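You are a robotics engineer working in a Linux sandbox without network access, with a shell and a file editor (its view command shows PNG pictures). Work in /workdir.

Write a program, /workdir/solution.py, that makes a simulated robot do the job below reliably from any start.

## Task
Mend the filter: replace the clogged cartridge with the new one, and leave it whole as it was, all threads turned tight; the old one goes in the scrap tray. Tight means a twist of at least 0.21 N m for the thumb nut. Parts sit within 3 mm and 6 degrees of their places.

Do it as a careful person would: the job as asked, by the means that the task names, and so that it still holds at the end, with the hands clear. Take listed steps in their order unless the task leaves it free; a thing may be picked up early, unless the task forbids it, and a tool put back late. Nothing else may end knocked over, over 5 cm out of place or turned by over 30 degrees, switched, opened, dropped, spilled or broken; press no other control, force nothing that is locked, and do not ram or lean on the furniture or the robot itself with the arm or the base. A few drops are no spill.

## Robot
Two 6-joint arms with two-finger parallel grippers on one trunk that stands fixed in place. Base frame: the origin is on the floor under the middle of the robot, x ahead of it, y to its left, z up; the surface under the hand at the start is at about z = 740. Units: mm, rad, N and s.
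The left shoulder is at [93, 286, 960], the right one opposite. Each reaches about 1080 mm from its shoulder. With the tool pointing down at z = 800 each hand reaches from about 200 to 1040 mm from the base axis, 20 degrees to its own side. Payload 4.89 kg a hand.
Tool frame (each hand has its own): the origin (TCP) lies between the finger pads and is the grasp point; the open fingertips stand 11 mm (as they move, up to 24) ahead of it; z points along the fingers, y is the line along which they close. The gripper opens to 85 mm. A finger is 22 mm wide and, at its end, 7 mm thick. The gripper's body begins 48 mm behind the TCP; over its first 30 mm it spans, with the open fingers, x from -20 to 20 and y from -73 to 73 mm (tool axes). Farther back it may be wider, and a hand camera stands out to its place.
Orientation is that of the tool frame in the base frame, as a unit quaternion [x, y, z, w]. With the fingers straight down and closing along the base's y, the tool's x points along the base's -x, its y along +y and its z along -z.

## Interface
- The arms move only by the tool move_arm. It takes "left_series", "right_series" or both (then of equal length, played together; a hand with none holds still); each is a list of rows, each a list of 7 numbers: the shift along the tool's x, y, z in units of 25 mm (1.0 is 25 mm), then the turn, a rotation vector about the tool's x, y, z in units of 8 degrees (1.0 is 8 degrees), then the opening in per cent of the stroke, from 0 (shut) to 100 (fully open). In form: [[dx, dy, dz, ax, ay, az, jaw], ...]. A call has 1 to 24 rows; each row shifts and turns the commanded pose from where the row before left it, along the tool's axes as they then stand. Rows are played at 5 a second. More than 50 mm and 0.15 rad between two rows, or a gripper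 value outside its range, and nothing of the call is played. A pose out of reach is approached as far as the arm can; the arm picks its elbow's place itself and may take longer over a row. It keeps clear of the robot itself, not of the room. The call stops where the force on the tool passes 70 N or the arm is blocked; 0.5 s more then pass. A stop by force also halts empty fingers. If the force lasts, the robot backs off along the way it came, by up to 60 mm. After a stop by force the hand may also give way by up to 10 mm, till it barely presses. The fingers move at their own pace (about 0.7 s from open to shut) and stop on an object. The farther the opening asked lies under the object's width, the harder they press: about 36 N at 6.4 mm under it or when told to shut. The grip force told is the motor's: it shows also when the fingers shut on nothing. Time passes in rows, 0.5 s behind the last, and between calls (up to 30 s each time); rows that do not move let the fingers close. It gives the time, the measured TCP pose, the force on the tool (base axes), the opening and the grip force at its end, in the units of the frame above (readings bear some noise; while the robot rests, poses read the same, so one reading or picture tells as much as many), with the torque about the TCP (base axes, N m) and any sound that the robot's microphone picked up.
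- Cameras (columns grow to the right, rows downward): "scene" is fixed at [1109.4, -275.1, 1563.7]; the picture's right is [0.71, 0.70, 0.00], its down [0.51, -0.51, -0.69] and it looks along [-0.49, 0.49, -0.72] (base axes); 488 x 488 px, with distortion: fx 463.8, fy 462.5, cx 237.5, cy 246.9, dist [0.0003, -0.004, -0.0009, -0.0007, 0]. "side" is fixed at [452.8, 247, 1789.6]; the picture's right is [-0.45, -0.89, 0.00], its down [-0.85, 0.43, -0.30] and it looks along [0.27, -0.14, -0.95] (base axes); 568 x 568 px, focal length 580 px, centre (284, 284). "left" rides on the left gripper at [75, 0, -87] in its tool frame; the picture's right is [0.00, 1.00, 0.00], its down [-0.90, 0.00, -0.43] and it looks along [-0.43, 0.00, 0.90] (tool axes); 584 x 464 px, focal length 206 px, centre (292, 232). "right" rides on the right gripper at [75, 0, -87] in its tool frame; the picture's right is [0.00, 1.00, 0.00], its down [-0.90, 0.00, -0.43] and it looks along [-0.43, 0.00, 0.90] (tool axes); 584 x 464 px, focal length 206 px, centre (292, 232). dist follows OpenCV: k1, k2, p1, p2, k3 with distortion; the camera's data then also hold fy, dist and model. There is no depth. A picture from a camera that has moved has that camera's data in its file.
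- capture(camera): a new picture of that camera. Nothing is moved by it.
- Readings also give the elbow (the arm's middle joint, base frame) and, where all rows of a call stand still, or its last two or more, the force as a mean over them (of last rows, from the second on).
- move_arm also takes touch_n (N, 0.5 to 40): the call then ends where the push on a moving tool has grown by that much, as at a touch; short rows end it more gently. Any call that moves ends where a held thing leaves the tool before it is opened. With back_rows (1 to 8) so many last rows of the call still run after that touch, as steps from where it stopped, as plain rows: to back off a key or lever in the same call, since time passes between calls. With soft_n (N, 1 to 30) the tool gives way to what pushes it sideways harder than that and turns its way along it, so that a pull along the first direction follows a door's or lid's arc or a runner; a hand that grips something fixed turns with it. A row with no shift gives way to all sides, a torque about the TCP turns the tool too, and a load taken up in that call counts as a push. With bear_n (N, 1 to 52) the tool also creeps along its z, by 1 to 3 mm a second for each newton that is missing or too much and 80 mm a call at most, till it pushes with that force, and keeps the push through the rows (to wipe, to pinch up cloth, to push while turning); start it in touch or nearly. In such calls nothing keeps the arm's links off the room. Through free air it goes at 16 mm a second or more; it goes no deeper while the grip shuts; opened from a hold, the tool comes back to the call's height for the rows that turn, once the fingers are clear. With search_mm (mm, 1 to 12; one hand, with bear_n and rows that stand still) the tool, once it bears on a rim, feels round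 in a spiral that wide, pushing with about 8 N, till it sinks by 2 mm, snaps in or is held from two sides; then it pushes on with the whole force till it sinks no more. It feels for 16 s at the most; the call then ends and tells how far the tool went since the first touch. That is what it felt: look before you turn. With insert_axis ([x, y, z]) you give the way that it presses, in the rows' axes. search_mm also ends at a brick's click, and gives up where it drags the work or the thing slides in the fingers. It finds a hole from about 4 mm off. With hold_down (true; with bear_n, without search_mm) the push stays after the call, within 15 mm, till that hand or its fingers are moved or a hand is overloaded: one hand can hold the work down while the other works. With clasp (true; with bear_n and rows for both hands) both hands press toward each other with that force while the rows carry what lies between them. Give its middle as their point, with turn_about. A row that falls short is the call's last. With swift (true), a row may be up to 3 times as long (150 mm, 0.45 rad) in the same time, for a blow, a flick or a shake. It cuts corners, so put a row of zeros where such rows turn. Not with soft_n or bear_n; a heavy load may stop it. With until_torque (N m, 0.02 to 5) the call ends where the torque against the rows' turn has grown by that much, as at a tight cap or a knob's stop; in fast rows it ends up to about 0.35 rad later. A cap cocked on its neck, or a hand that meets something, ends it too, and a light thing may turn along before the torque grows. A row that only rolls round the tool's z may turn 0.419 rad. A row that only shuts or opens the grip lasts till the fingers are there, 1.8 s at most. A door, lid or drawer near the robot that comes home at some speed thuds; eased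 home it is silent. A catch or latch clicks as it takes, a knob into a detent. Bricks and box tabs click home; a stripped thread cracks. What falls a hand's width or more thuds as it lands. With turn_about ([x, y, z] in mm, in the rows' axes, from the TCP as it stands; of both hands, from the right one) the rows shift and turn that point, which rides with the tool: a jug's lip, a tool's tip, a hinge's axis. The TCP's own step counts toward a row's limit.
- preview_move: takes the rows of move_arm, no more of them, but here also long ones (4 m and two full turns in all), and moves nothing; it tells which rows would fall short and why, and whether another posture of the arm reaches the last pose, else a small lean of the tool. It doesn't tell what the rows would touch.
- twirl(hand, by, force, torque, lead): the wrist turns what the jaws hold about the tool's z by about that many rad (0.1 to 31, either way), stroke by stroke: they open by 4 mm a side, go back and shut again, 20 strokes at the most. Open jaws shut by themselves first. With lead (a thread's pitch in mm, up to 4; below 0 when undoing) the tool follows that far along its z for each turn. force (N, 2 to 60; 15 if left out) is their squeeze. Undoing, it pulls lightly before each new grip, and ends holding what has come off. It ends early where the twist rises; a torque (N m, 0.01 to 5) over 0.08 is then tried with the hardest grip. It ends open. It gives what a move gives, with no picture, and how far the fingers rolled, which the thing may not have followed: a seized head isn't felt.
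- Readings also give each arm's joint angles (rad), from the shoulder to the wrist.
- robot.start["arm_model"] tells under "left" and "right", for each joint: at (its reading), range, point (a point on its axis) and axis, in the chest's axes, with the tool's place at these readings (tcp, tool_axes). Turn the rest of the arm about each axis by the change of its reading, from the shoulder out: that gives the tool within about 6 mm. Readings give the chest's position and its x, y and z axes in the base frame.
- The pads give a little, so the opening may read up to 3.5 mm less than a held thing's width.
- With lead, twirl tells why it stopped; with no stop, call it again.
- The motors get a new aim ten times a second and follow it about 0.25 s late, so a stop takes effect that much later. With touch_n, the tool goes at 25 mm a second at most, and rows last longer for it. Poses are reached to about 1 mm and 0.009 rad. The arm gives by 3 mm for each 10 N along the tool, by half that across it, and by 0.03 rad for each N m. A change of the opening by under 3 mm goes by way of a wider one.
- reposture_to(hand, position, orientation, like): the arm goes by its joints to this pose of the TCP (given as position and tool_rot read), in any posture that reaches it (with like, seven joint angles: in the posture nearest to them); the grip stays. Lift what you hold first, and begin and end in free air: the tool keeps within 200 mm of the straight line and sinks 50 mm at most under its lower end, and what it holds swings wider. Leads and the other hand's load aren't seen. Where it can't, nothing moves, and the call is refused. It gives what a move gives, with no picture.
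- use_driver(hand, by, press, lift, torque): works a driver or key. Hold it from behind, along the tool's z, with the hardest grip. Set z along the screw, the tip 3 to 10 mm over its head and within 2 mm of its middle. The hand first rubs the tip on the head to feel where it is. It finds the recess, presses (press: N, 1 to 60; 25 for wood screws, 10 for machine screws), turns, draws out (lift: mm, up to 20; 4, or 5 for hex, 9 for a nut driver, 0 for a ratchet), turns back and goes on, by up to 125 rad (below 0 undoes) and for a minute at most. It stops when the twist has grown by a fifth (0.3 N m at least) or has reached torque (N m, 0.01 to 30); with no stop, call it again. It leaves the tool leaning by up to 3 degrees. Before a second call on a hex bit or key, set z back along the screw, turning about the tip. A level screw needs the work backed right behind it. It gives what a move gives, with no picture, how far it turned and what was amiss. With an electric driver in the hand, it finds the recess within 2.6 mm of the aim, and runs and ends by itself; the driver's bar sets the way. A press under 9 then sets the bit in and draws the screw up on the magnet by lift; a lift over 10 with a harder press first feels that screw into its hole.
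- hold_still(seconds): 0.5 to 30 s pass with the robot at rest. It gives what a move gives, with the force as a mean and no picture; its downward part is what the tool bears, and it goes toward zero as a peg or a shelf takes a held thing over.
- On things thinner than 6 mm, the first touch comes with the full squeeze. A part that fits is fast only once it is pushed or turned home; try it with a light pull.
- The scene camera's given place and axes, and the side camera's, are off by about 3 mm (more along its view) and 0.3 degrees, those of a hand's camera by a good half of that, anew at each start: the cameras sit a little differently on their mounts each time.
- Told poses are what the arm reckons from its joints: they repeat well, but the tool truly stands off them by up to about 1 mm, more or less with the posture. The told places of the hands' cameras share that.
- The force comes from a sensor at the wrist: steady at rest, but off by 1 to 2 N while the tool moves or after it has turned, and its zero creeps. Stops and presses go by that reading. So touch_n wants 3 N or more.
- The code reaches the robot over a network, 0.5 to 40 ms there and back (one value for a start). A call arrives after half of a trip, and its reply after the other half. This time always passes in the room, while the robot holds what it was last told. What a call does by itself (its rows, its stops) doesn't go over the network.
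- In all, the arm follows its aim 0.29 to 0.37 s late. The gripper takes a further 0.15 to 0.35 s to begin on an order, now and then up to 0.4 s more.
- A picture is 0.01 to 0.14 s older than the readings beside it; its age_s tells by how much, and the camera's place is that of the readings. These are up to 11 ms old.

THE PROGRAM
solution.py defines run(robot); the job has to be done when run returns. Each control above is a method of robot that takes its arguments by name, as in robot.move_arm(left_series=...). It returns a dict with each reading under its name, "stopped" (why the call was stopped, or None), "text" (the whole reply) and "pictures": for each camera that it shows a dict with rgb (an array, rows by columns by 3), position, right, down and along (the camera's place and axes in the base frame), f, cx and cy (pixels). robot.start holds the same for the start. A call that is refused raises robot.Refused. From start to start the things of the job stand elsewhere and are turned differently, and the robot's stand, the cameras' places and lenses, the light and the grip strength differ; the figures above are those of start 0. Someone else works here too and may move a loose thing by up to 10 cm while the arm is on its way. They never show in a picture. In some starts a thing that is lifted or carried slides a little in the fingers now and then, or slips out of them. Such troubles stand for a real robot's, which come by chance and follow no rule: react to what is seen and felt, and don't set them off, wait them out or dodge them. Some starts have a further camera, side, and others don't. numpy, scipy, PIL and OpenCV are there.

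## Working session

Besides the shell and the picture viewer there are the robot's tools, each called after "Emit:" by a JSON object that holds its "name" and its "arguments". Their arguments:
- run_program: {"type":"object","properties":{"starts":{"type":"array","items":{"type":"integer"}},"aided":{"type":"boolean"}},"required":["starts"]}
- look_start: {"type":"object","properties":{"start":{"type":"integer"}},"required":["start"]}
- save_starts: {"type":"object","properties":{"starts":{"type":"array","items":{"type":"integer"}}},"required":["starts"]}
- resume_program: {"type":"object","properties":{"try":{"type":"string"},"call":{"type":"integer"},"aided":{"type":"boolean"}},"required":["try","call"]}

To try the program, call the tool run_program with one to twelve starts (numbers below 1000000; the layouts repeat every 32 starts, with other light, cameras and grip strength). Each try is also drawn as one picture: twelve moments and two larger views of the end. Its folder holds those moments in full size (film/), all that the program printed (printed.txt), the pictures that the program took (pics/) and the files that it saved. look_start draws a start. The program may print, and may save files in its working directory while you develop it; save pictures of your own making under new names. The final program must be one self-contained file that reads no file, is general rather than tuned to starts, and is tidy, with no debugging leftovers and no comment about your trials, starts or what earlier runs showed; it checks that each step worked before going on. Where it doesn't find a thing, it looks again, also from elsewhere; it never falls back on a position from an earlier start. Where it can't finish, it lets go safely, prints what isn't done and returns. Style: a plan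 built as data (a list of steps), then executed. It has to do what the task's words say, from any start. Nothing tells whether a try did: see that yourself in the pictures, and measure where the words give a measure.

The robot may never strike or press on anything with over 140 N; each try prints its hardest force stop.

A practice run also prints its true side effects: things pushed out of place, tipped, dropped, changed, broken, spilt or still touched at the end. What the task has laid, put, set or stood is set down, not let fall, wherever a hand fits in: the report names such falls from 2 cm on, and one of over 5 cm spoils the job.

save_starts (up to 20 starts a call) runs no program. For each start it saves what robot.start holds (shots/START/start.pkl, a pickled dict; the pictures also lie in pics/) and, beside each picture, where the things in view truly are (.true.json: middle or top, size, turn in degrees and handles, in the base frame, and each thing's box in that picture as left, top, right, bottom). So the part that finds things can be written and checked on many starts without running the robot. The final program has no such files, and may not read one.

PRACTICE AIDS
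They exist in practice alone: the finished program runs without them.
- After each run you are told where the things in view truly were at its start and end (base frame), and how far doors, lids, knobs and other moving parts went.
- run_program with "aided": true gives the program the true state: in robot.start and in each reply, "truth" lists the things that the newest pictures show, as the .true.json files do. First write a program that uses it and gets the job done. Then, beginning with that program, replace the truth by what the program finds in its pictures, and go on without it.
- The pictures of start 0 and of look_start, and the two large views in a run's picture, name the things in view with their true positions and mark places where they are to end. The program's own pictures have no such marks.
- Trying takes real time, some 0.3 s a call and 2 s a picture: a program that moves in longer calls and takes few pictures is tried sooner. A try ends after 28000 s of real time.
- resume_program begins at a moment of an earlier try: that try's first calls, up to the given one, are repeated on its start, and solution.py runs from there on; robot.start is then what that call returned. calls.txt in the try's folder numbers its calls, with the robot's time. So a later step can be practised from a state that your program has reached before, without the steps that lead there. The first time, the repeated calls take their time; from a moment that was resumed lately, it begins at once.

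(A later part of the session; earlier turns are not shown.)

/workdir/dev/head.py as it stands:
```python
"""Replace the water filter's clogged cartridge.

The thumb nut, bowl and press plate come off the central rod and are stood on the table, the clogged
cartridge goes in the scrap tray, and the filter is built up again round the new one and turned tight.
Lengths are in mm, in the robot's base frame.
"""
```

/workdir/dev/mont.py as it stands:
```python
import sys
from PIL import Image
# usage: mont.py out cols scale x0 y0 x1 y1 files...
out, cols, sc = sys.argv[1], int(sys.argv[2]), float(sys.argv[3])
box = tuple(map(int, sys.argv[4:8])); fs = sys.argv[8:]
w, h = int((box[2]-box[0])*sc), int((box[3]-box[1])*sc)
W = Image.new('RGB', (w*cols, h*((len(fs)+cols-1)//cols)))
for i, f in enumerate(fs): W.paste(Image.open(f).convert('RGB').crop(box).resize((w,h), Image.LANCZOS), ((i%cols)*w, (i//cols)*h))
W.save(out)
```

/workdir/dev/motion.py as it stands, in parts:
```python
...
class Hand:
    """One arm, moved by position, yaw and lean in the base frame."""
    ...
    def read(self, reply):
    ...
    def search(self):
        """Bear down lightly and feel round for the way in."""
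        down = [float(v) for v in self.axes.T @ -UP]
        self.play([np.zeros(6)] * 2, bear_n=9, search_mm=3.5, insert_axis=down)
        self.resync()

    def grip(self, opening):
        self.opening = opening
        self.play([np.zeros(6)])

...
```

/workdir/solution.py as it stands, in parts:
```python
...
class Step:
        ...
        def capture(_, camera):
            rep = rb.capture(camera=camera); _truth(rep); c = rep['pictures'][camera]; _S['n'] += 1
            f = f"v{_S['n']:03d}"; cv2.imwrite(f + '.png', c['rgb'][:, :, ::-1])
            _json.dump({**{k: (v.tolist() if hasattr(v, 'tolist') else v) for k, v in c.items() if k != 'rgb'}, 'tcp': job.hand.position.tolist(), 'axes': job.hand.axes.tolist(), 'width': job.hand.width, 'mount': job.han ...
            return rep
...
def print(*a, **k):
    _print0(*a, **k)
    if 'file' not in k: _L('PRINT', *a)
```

```bash
cd /workdir; echo S9; sed -n '/shift old tray/,/shift new rod/p' runs/013_start9/log.txt | cut -c1-170; echo S15; sed -n '/shift bowl rod/,/shift nut rod/p' runs/013_start15/log.txt | cut -c1-170;  echo S8; sed -n '/shift plate rod/,/shift bowl rod/p' runs/013_start8/log.txt | cut -c1-170
```

```text
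S9
[ 397.5] shift old tray  -> None
[ 400.8]  look v029 l [883.2 221.7 933.3] [0. 0.] 
[ 400.8]  spot new [807.7 221.9 810.3]  -> [807.8 222.6 810.3] err [-0.2 -0.4  0.3] tilt 0
[ 400.8]  spot nut [699.7 329.4 758.6]  -> None
[ 400.8]  spot bowl [840.1 350.1 833.7]  -> [839.9 349.6 833.3] err [-1.1 -0.4 -0.2] tilt 0
[ 400.8]  spot plate [758.4 439.4 752.7]  -> [757.7 439.8 752.3] err [-1.3  0.8  0.3] tilt 0
[ 400.8]  choose_grip new [807.8 222.6 810.3] rod  -> [0. 0.]
[ 408.5]  look v030 l [808.4 222.3 848.9] [0. 0.] 
[ 413.8]  look v031 l [808.2 222.5 806.5] [0. 0.] new w40.5 slide -0.5 err [ 0.2 -0.5  0.8] tilt 0
[ 419.0]  look v032 l [808.  222.7 967.7] [0. 0.] new w40.5 slide 16.2 err [-0.  -1.3  0.2] tilt 3
[ 421.2]  look v033 l [808.1 222.9 983.2] [0. 0.] new w40.5 slide 16.2 err [ 0.1 -1.1 -0.3] tilt 3
[ 423.6]  look v034 l [909.5 199.9 984.2] [0. 0.] new w40.5 slide 16.0 err [ 0.5 -2.1 -0. ] tilt 3
[ 423.6] PRINT put the new cartridge on the filter: the new cartridge has slid too far in the fingers
[ 424.7] look v035 l [909.5 199.9 984.2] [0. 0.] new w40.5 slide 16.0 err [ 0.5 -2.1 -0. ] tilt 3
[ 424.7] free_spot new  -> [919.7 439.9]
[ 427.9] look v036 l [919.7 440.  983.9] [0. 0.] new w40.5 slide 16.2 err [-0.3 -2.  -0.6] tilt 3
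[ 437.6]  look v037 l [919.8 439.6 823.2] [ 0. -0.] new w40.5 slide 16.0 err [-0.2 -1.4 -0. ] tilt 3
[ 437.6] sink [919.7 439.9 810.3]  -> 0.6999923023959127
[ 441.0] release table  -> None
[ 446.7]  look v038 l [938.9 367.3 933.6] [-75.   0.] 
[ 446.7]  spot new [919.8 439.6 811. ]  -> [919.7 442.9 810.3] err [-0.3 -0.1  0.3] tilt 0
[ 446.7]  spot nut [699.7 329.4 758.6]  -> [700.4 329.6 758.3] err [0.4 0.6 0.3] tilt 0
[ 446.7]  spot bowl [839.9 349.6 833.3]  -> [840.8 350.5 833.3] err [-0.2  0.5 -0.2] tilt 0
[ 446.7]  spot plate [757.7 439.8 752.3]  -> [758.3 439.1 752.3] err [-0.7  0.1  0.3] tilt 0
[ 446.7]  choose_grip new [919.7 442.9 810.3] rod  -> [0. 0.]
[ 455.6]  look v039 l [919.8 443.1 848.3] [0. 0.] 
[ 461.1]  look v040 l [919.9 443.  807.1] [0. 0.] new w40.0 slide -0.2 err [-0.1 -0.   0.6] tilt 0
[ 466.3]  look v041 l [919.7 442.6 968. ] [0. 0.] new w40.0 slide 0.0 err [-0.3 -0.4  0.2] tilt 0
[ 469.5]  look v042 l [908.1 199.6 967.5] [0. 0.] new w40.0 slide -0.2 err [ 0.1 -0.4  1. ] tilt 0
[ 481.2]   look v043 l [909.5 199.8 841. ] [-0.  0.] new w40.0 slide -0.8 err [ 0.5 -0.2  1. ] tilt 0
[ 481.2]  sink [909.7 199.9 844.3]  -> 0.6502693098935879
[ 484.5]  release rod  -> None
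[ 484.5] shift new rod  -> None
S15
[ 534.1] shift bowl rod  -> None
[ 536.9]  look v047 l [754.9 311.7 933.6] [0. 0.] 
[ 536.9]  spot nut [679.3 311.5 758.3]  -> [680.  309.7 758.3] err [-0.  -0.3  0.3] tilt 0
[ 536.9]  choose_grip nut [680.  309.7 758.3] rod  -> [0. 0.]
[ 546.7]  look v048 l [679.8 309.9 796.4] [0. 0.] 
[ 548.8]  TRUE moved thumb nut [680. 310. 749.] [616. 376. 749.] tilt 0
[ 552.0] PRINT put the thumb nut on the filter: the thumb nut wasn't between the fingers as expected
[ 557.3]  look v049 l [754.6 309.6 933.1] [0. 0.] 
[ 557.3]  spot nut [680.  309.7 758.3]  -> [614.3 377.1 758.3] err [-1.7  1.1  0.3] tilt 0
[ 559.7]  look v050 l [689.4 376.7 933. ] [0. 0.] 
[ 559.7]  spot nut [614.3 377.1 758.3]  -> [615.5 376.1 758.3] err [-0.5  0.1  0.3] tilt 0
[ 559.7]  choose_grip nut [615.5 376.1 758.3] rod  -> [0. 0.]
[ 569.5]  look v051 l [615.1 376.1 796.6] [0. 0.] 
[ 574.8]  look v052 l [614.9 376.3 765.4] [0. 0.] nut w32.8 slide -0.8 err [-0.7  0.3  1.1] tilt 1
[ 580.0]  look v053 l [614.7 376.3 926.9] [0. 0.] nut w32.8 slide 0.5 err [ 0.1  0.3 -0.7] tilt 1
[ 583.7]  look v054 l [859.7 148.9 926.9] [0. 0.] nut w32.8 slide -0.2 err [ 0.1 -0.1  0.1] tilt 1
[ 588.5]   look v055 l [859.3 149.6 899.8] [ 0. -0.] nut w32.8 slide 0.2 err [-0.3 -0.4  0.5] tilt 0
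[ 588.5]  sink [859.9 149.9 892.3]  -> 0.1500178475462235
[ 588.5] shift nut rod  -> None
S8
[ 484.8] shift plate rod  -> None
[ 487.3]  look v041 l [839.9 242.5 932.8] [0. 0.] 
[ 487.3]  spot bowl [764.5 242.5 832.8]  -> None
[ 489.7]  look v042 l [ 839.7  241.5 1052.3] [0. 0.] 
[ 489.7]  spot bowl [764.5 242.5 832.8]  -> [688.2 300.9 832.8] err [-1.8  0.9 -0.7] tilt 0
[ 497.6]  look v043 l [763.1 301.4 933.2] [0. 0.] 
[ 497.6]  spot bowl [688.2 300.9 832.8]  -> [689.5 300.1 832.8] err [-0.5  0.1 -0.7] tilt 0
[ 497.6]  spot nut [569.7 308.9 758.3]  -> None
[ 497.6]  choose_grip bowl [689.5 300.1 832.8] rod  -> [0. 0.]
[ 503.4]  TRUE moved filter bowl [690. 300. 787.] [621. 328. 787.] tilt 0
[ 504.4]  look v044 l [689.6 300.2 871.6] [0. 0.] 
[ 504.4] PRINT put the filter bowl on the filter: the filter bowl isn't where it was
[ 508.8]  look v045 l [764.8 300.1 932.7] [0. 0.] 
[ 508.8]  spot bowl [689.5 300.1 832.8]  -> None
[ 511.4]  look v046 l [ 764.7  300.  1052.5] [0. 0.] 
[ 511.4]  spot bowl [689.5 300.1 832.8]  -> [618.9 328.2 832.8] err [-2.1  0.2 -0.7] tilt 0
[ 519.2]  look v047 l [693.9 328.8 933.2] [0. 0.] 
[ 519.2]  spot bowl [618.9 328.2 832.8]  -> [620.3 327.8 832.8] err [-0.7 -0.2 -0.7] tilt 0
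[ 519.2]  spot nut [569.7 308.9 758.3]  -> [568.  308.2 757.8] err [-2.  -0.8 -0.2] tilt 0
[ 519.2]  choose_grip bowl [620.3 327.8 832.8] rod  -> [0. 0.]
[ 525.4]  look v048 l [620.  328.6 871.3] [0. 0.] 
[ 533.9]  look v049 l [621.  328.1 822.9] [0. 0.] bowl w56.7 slide -0.2 err [ 0.6  0.1 -0.4] tilt 0
[ 539.2]  look v050 l [621.3 327.4 984. ] [0. 0.] bowl w56.7 slide 0.2 err [-0.2  0.4 -0.8] tilt 0
[ 542.2]  look v051 l [759.7 149.3 983.5] [0. 0.] bowl w56.7 slide 0.5 err [ 0.2  0.3 -0.6] tilt 0
[ 551.3]   look v052 l [760.1 149.9 856.8] [0. 0.] bowl w56.7 slide 0.0 err [-0.4 -0.1 -0.8] tilt 0
[ 551.3]  sink [759.8 149.8 866.8]  -> -0.09978437281324659
[ 554.2]  release rod  -> None
[ 554.2] shift bowl rod  -> None
```

```bash
cd /workdir; python3 dev/mont.py /tmp/m.png 3 1 0 0 584 464 runs/013_start6/v036.png runs/013_start6/v038.png runs/013_start6/v039.png runs/013_start8/v041.png runs/013_start8/v045.png runs/013_start9/v032.png; sed -n '/shift bowl table/,/shift plate table/p' runs/013_start8/log.txt | cut -c1-170; grep -n "bowl" runs/013_start8/log.txt | cut -c1-150 | sed -n 1,16p
```

```text
[ 339.9] shift bowl table  -> None
[ 339.9]  choose_grip plate [759.8 149.8 855.8] table  -> [0. 0.]
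[ 347.0]  look v020 l [759.8 150.1 869. ] [0. 0.] plate w36.8 slide 0.0 err [-0.2  0.1 -0.2] tilt 0
[ 350.0]  look v021 l [759.7 150.1 925.9] [0. 0.] plate w36.8 slide -0.8 err [-0.3  0.1  0.4] tilt 0
[ 350.0]  free_spot plate  -> [779.8 379.8]
[ 353.1]  look v022 l [779.7 380.1 926.2] [0. 0.] plate w36.8 slide -0.8 err [-0.3  0.1  0.8] tilt 0
[ 362.8]   look v023 l [780.1 380.2 765. ] [-0. -0.] plate w36.8 slide -1.2 err [-0.9  0.2  1. ] tilt 0
[ 362.8]  sink [779.8 379.8 751.8]  -> 1.25
[ 366.7]  release table  -> None
[ 366.7] shift plate table  -> None
30:[ 307.9]  choose_grip bowl [759.8 149.8 866.8] table  -> [0. 0.]
31:[ 319.5]  look v016 l [760.4 150.3 856.5] [0. 0.] bowl w56.7 slide 0.2 err [-0.2  0.3 -1. ] tilt 0
32:[ 323.9]  look v017 l [760.2 150.  984.4] [0. 0.] bowl w56.7 slide -0.5 err [-0.4  0.   0.7] tilt 0
33:[ 323.9]  free_spot bowl  -> [689.8 299.8]
34:[ 326.8]  look v018 l [690.7 299.7 984. ] [0. 0.] bowl w56.7 slide -0.2 err [ 0.1 -0.3  0. ] tilt 0
35:[ 336.5]   look v019 l [690.8 300.2 822.3] [-0. -0.] bowl w56.7 slide -0.2 err [ 0.2  0.2 -0.7] tilt 0
38:[ 339.9] shift bowl table  -> None
61:[ 413.3]  spot bowl [690.2 300.2 832.8]  -> None
75:[ 450.0]  spot bowl [690.2 300.2 832.8]  -> [764.5 242.5 832.8] err [ 74.5 -57.5  -0.7] tilt 0
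86:[ 487.3]  spot bowl [764.5 242.5 832.8]  -> None
88:[ 489.7]  spot bowl [764.5 242.5 832.8]  -> [688.2 300.9 832.8] err [-1.8  0.9 -0.7] tilt 0
90:[ 497.6]  spot bowl [688.2 300.9 832.8]  -> [689.5 300.1 832.8] err [-0.5  0.1 -0.7] tilt 0
92:[ 497.6]  choose_grip bowl [689.5 300.1 832.8] rod  -> [0. 0.]
93:[ 503.4]  TRUE moved filter bowl [690. 300. 787.] [621. 328. 787.] tilt 0
95:[ 504.4] PRINT put the filter bowl on the filter: the filter bowl isn't where it was
97:[ 508.8]  spot bowl [689.5 300.1 832.8]  -> None
```

View /tmp/m.png

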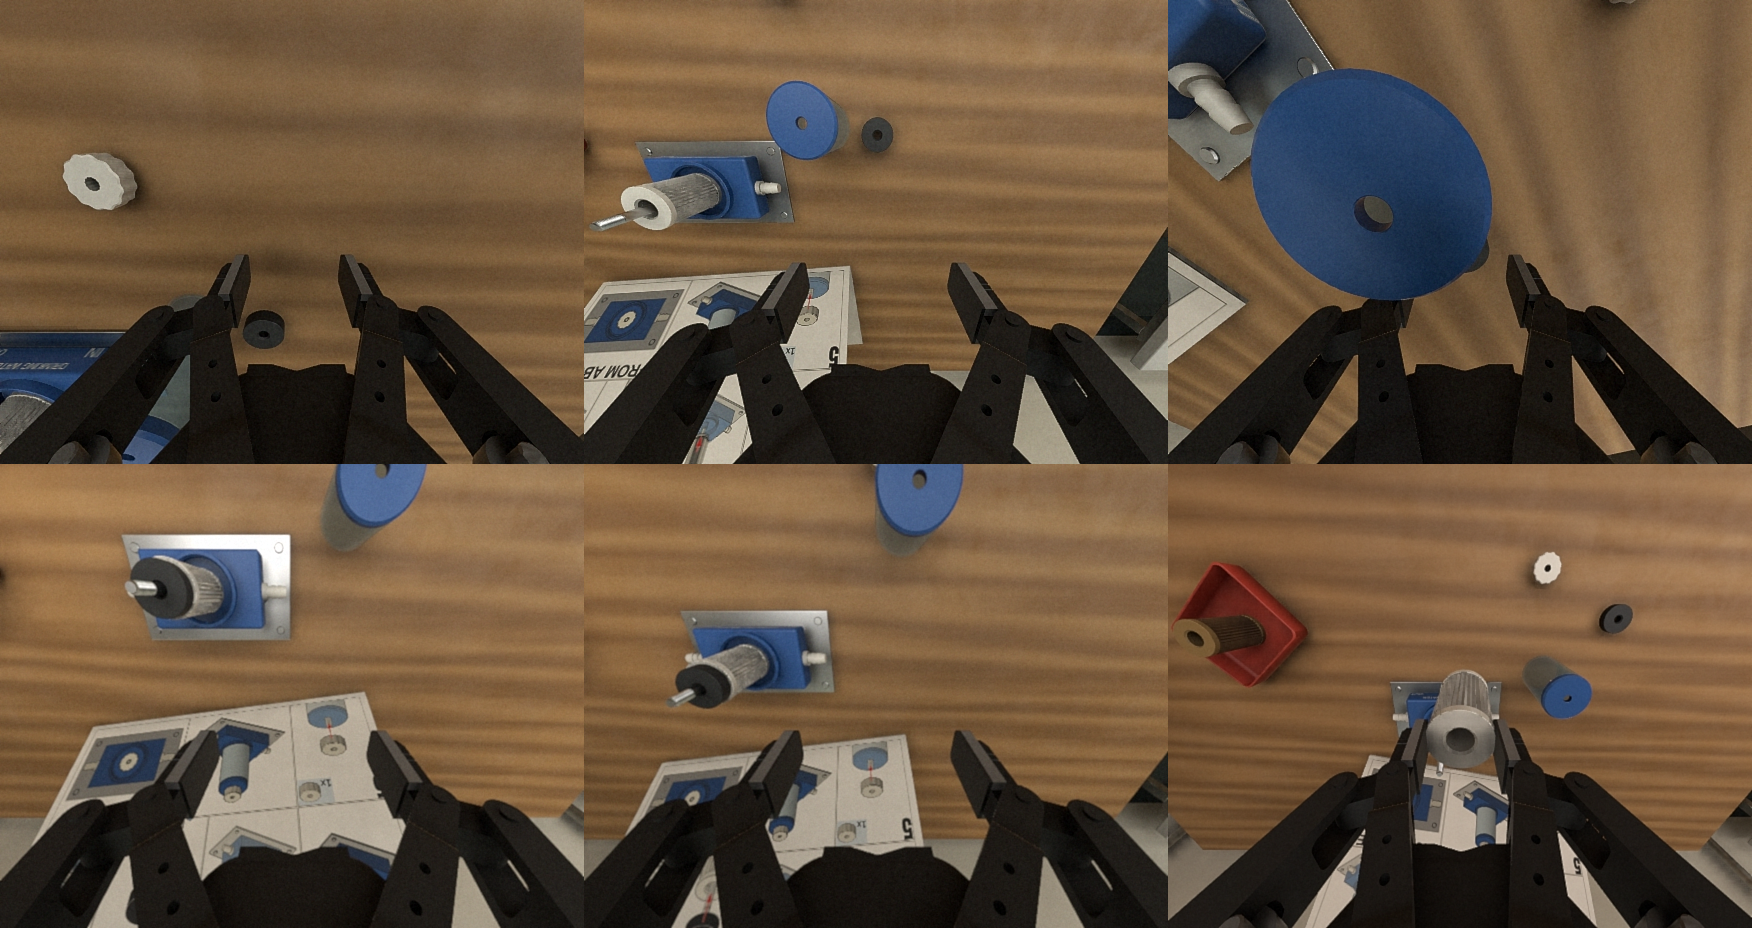

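```bash
cd /workdir; grep -n twirl runs/013_start16/calls.txt; tail -12 runs/013_start16/log.txt | cut -c1-260; cat > /tmp/t.py <<'EOF'

def run(robot):
    np.set_printoptions(precision=2, suppress=True, linewidth=200)
    h = Hand(robot, 'left')
    def show(tag, r):
        T = {x['name']: x for x in (r.get('truth') or [])}
        print(tag, h.position, round(math.degrees(math.atan2(-h.axes[0,1], h.axes[1,1])),1), 'w', h.width, 'Tz', r['left_wrist_torque'], 'Fz', r['left_ft_force'][2], 'nut', T.get('thumb nut', {}).get('yaw'), str(r['stopped'])[:60], [l for l in r['text'].split('\n') if 'sound' in l or 'heard' in l])
    def still():
        r = h.read(robot.hold_still(seconds=0.6)); c = robot.capture(camera='left'); r['truth'] = c.get('truth'); return r
    print(robot.start['text'][-700:])
    show('open', still())
    h.grip(0); show('shut', still())
    for k in range(22):
        r = h.read(robot.move_arm(left_series=[[0,0,0,0,0,0.5,0]]*2))
        s = [l for l in r['text'].split('\n') if 'sound' in l or 'heard' in l]
        show(f'{k} {s}', still())
EOF
cat dev/head.py dev/motion.py dev/vision.py dev/job.py /tmp/t.py > solution.py
```

```text
56:56 150.9 s twirl
57:57 215.6 s twirl
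58:58 279.0 s twirl
251:251 637.6 s twirl
252:252 701.9 s twirl
253:253 737.9 s twirl
[ 554.1]  look v049 l [678.7 250.7 765.3] [0. 0.] nut w32.9 slide -0.2 err [-1.2  0.7  0.4] tilt 1
[ 559.3]  look v050 l [678.5 251.5 926.3] [0. 0.] nut w32.9 slide -0.2 err [-0.4  0.5 -0.6] tilt 1
[ 562.3]  look v051 l [860.1 101.5 927. ] [0. 0.] nut w32.9 slide 0.0 err [-0.8  0.5 -0.2] tilt 1
[ 569.6]   look v052 l [859.3 100.6 899.5] [ 0. -0.] nut w32.9 slide -0.8 err [-0.7  0.6  1.1] tilt 0
[ 569.6]  sink [859.6 101.  892.1]  -> 0.9501821142525841
[ 569.6] shift nut rod  -> None
[ 637.6] twirl {'by': 31, 'lead': 1.25, 'torque': 0.32} -> (18.5, None, array([859.6, 100.6, 896.2]), 48.8)
[ 701.9] twirl {'by': 31, 'lead': 1.25, 'torque': 0.32} -> (15.708, None, array([859.8, 100.8, 892.7]), 48.8)
[ 737.9]  stopped: the twist at the wrist rose to the torque asked for [860.  100.6 892.2]
[ 737.9] twirl {'by': 31, 'lead': 1.25, 'torque': 0.32} -> (3.56, 'the twist at the wrist rose to the torque asked for', array([860. , 100.6, 892.2]), 48.8)
[ 746.8] nut_top  -> [859.6 101.  884.9]
[ 752.0] PRINT The filter is mended.
```

Emit:
{"name": "resume_program", "arguments": {"try": "013_start16", "call": 253, "aided": true}}

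```text
start 16: the program ran to its end; ended at 791 s after 71 calls; force stops 0; side effects: wf nut is still touched; picture: runs/014_start16/film.png
truly, at the start (base frame, mm): new cartridge middle [969.0, 37.0, 775.0], turned -98.0 degrees; press plate middle [860.0, 100.0, 850.0], turned -90.0 degrees; filter bowl middle [860.0, 100.0, 820.0], turned -90.0 degrees; thumb nut middle [860.0, 100.0, 876.0], turned -90.0 degrees; clogged cartridge middle [860.0, 100.0, 809.0], turned -90.0 degrees; scrap top [887.0, -94.0, 744.0], turned -52.0 degrees
truly, at the end (base frame, mm): new cartridge middle [859.0, 101.0, 809.0], turned -98.0 degrees; press plate middle [859.0, 100.0, 850.0], turned -90.0 degrees; filter bowl middle [860.0, 100.0, 820.0], turned -90.0 degrees; thumb nut middle [860.0, 100.0, 876.0], turned -142.0 degrees; clogged cartridge middle [890.0, -94.0, 779.0], turned -90.0 degrees; scrap top [887.0, -94.0, 744.0], turned -52.0 degrees; scrap tray middle [887.0, -94.0, 755.0], turned -52.0 degrees; leaflet middle [1119.0, 65.0, 873.0], turned -90.0 degrees
09, 0.14, 0.49]
right_wrist_torque: [-0.02, 0.03, 0.01]
right_width: 85.2
right_grip_force: 0.0
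right_joint angles: [-0.503, -0.286, 0.0, 1.82, 1.532, 1.571, -0.504]
right_elbow: [-41.9, -356.1, 1367.9]
chest position: [0.1, 0.1, 960.1]
chest axes: [[1.0, 0.0, 0.0], [0.0, 1.0, 0.0], [0.0, 0.0, 1.0]]
fingers rolled: 3.56
strokes: 4
stopped: the twist at the wrist rose to the torque asked for
open [860.2 100.2 892.1] -24.1 w 48.8 Tz [0.06, 0.12, -0.02] Fz 0.1 nut -115.0 None []
shut [860.2 100.3 892. ] -24.2 w 32.9 Tz [0.31, -0.04, -0.12] Fz 0.9 nut -115.0 None []
0 [] [860.1 100.2 891.8] -31.6 w 32.9 Tz [0.7, 0.13, 0.25] Fz -0.4 nut -122.0 None []
1 [] [860.1 100.2 891.6] -39.5 w 32.9 Tz [0.23, 0.09, 0.43] Fz 0.1 nut -128.0 None []
2 [] [859.9 100.2 891.6] -47.4 w 33.1 Tz [0.58, -0.32, 0.37] Fz -0.3 nut -135.0 None []
3 [] [859.9 100.1 891.6] -55.3 w 33.6 Tz [0.26, 0.62, 0.23] Fz 0.3 nut -138.0 None []
4 [] [860.1  99.6 891.5] -64.0 w 34.0 Tz [0.51, -0.08, 0.16] Fz 0.2 nut -138.0 None []
5 [] [859.9  99.7 891.6] -72.0 w 33.6 Tz [0.57, -0.05, -0.07] Fz -3.2 nut -138.0 None []
6 [] [860.3  99.6 891.9] -79.4 w 32.9 Tz [0.43, -0.2, 0.37] Fz -5.5 nut -139.0 None []
7 [] [859.7 100.2 892. ] -87.6 w 33.6 Tz [0.36, 0.8, 0.28] Fz 0.6 nut -139.0 None []
8 [] [859.7  99.9 892.1] -95.9 w 34.0 Tz [0.45, 0.92, 0.13] Fz -2.9 nut -139.0 None []
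9 [] [859.7 100.2 892.1] -104.1 w 33.1 Tz [0.4, -0.05, 0.01] Fz -3.4 nut -139.0 None []
10 [] [859.7 100.2 892.2] -111.3 w 32.9 Tz [0.61, 0.99, 0.38] Fz -0.7 nut -140.0 None []
11 [] [859.7 100.2 892. ] -119.5 w 33.6 Tz [0.36, 0.21, 0.2] Fz -3.2 nut -140.0 None []
12 [] [859.6 100.2 892.1] -127.8 w 34.0 Tz [0.34, 0.14, 0.05] Fz -4.3 nut -140.0 None []
13 [] [859.7 100.3 892.2] -136.1 w 33.1 Tz [0.78, 0.58, -0.1] Fz -6.1 nut -140.0 None []
14 [] [859.7 100.3 892.2] -143.4 w 33.1 Tz [0.84, 0.62, 0.3] Fz -3.9 nut -141.0 None []
15 [] [859.9 100.4 892.1] -151.4 w 33.6 Tz [0.09, 0.45, 0.31] Fz -4.0 nut -141.0 None []
16 [] [860.6 100.6 891.7] -159.8 w 33.6 Tz [0.34, 0.66, 0.22] Fz -2.6 nut -141.0 None []
17 [] [860.3 100.4 891.8] -168.3 w 33.1 Tz [0.45, 0.81, 0.0] Fz 0.2 nut -141.0 None []
18 [] [860.6 100.4 891.7] -175.2 w 33.1 Tz [0.83, 0.52, 0.48] Fz -0.8 nut -142.0 None []
19 [] [860.5 100.3 891.7] 176.4 w 33.6 Tz [0.06, 0.75, 0.26] Fz -4.6 nut -142.0 None []
20 [] [860.5 100.2 891.6] 172.2 w 34.0 Tz [0.75, 0.54, 0.08] Fz -6.0 nut -142.0 None []
21 [] [860.5 100.2 891.7] 171.9 w 34.0 Tz [1.06, 0.51, -0.07] Fz -3.2 nut -142.0 None []
```

```bash
cd /workdir; cat > dev/slides.py <<'EOF'
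import re,sys,glob
for f in sorted(sum([glob.glob(f'runs/{p}*/log.txt') for p in sys.argv[1:]],[])):
    out=[];prev=None
    for l in open(f):
        m=re.search(r'\[\s*([\d.]+)\].*look (v\d+) . \[([^\]]*)\].*\] (\w+) w([\d.]+) slide (\S+)(?: err \[([^\]]*)\] tilt (\d+))?',l)
        if m:
            s=float(m[6]); key=m[4]
            if prev and prev[0]==key and (abs(s-prev[1])>2.0 or abs(int(m[8] or 0)-prev[2])>2): out.append(f"{key}@{m[1]} {prev[1]}->{s} tilt{m[8]}")
            prev=(key,s,int(m[8] or 0))
        if 'release' in l: prev=None
        if 'TRUE moved' in l and '881.' not in l: out.append(l.strip()[:90])
    print(f.split('/')[1],'; '.join(out))
EOF
python3 dev/slides.py 011 013; grep -il "slid\|slide" runs/010*/printed.txt runs/009*/printed.txt; grep -h "slid" runs/010*/printed.txt runs/009*/printed.txt | cut -c1-150 | head -20
```

```text
011_start16 
011_start20 
013_start11 bowl@315.9 0.0->5.2 tilt0; old@380.0 -1.8->0.8 tilt0
013_start13 plate@511.2 0.2->-2.0 tilt0
013_start14 
013_start15 [ 548.8]  TRUE moved thumb nut [680. 310. 749.] [616. 376. 749.] tilt 0
013_start16 plate@350.5 0.0->-3.8 tilt0
013_start21 old@396.8 -0.5->23.2 tilt2; old@412.4 23.2->27.2 tilt1
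013_start4 
013_start5 
013_start6 [ 458.4]  TRUE moved press plate [660. 440. 746.] [749. 412. 746.] tilt 0
013_start7 
013_start8 [ 503.4]  TRUE moved filter bowl [690. 300. 787.] [621. 328. 787.] tilt 0
013_start9 old@385.0 -0.2->7.2 tilt0; new@419.0 -0.5->16.2 tilt3
runs/010_start13/printed.txt
runs/010_start16/printed.txt
runs/010_start20/printed.txt
runs/010_start3/printed.txt
runs/010_start9/printed.txt
runs/009_start16/printed.txt
```

```bash
cd /workdir; sed -n '/locate_tray/,/shift old tray/p' runs/013_start21/log.txt | cut -c1-170;  grep -n "plate" runs/013_start16/log.txt | cut -c1-150 | head -8; python3 dev/mont.py /tmp/m.png 4 1 142 130 442 400 runs/013_start21/v02[5-8].png runs/013_start16/v02[0-3].png
```

```text
[ 371.6]  locate_tray  -> [ 845.1 -162. ]
[ 371.6]  choose_grip old [809.1 150.  843.6] tray  -> [ 0. 25.]
[ 392.3]  look v025 l [808.6 150.5 839.3] [ 0. 25.] old w40.0 slide -0.5 err [-0.9 -0.5  0.1] tilt 0
[ 396.8]  look v026 l [808.4 150.4 966.7] [ 0. 25.] old w40.3 slide 23.2 err [-0.1 -0.6 -1.3] tilt 2
[ 399.3]  look v027 l [808.8 150.3 989.4] [ 0. 25.] old w40.3 slide 23.5 err [-0.7 -0.7 -1.8] tilt 2
[ 402.9]  look v028 l [ 845.3 -162.   990.4] [-15.  25.] old w40.3 slide 23.2 err [-0.3 -1.1 -1.6] tilt 2
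[ 412.4]   look v029 l [ 844.6 -162.   835.6] [-15.  25.] old w40.3 slide 27.2 err [ 0.  -0.1 -1.4] tilt 1
[ 412.4]  sink [ 845.1 -162.   813.6]  -> -0.9516892658257348
[ 415.6]  release tray  -> None
[ 415.6] shift old tray  -> None
39:[ 332.4]  choose_grip plate [859.6 101.  856.1] table  -> [0. 0.]
40:[ 344.1]  look v020 l [860.  100.4 869.7] [0. 0.] plate w36.8 slide 0.2 err [-0.4  0.4 -0.2] tilt 0
41:[ 347.1]  look v021 l [859.6 100.1 926.4] [0. 0.] plate w36.8 slide 0.0 err [-0.8  0.1 -0.2] tilt 0
42:[ 347.1]  free_spot plate  -> [729.6 361. ]
43:[ 350.5]  look v022 l [730.5 361.4 926. ] [0. 0.] plate w36.8 slide -3.8 err [-1.   0.4  0.2] tilt 0
44:[ 360.1]   look v023 l [729.9 361.2 763.2] [-0.  0.] plate w36.8 slide -3.8 err [-0.6  0.2  0.4] tilt 0
47:[ 364.1] shift plate table  -> None
62:[ 419.6]  spot plate [729.4 361.2 753.4]  -> None
```

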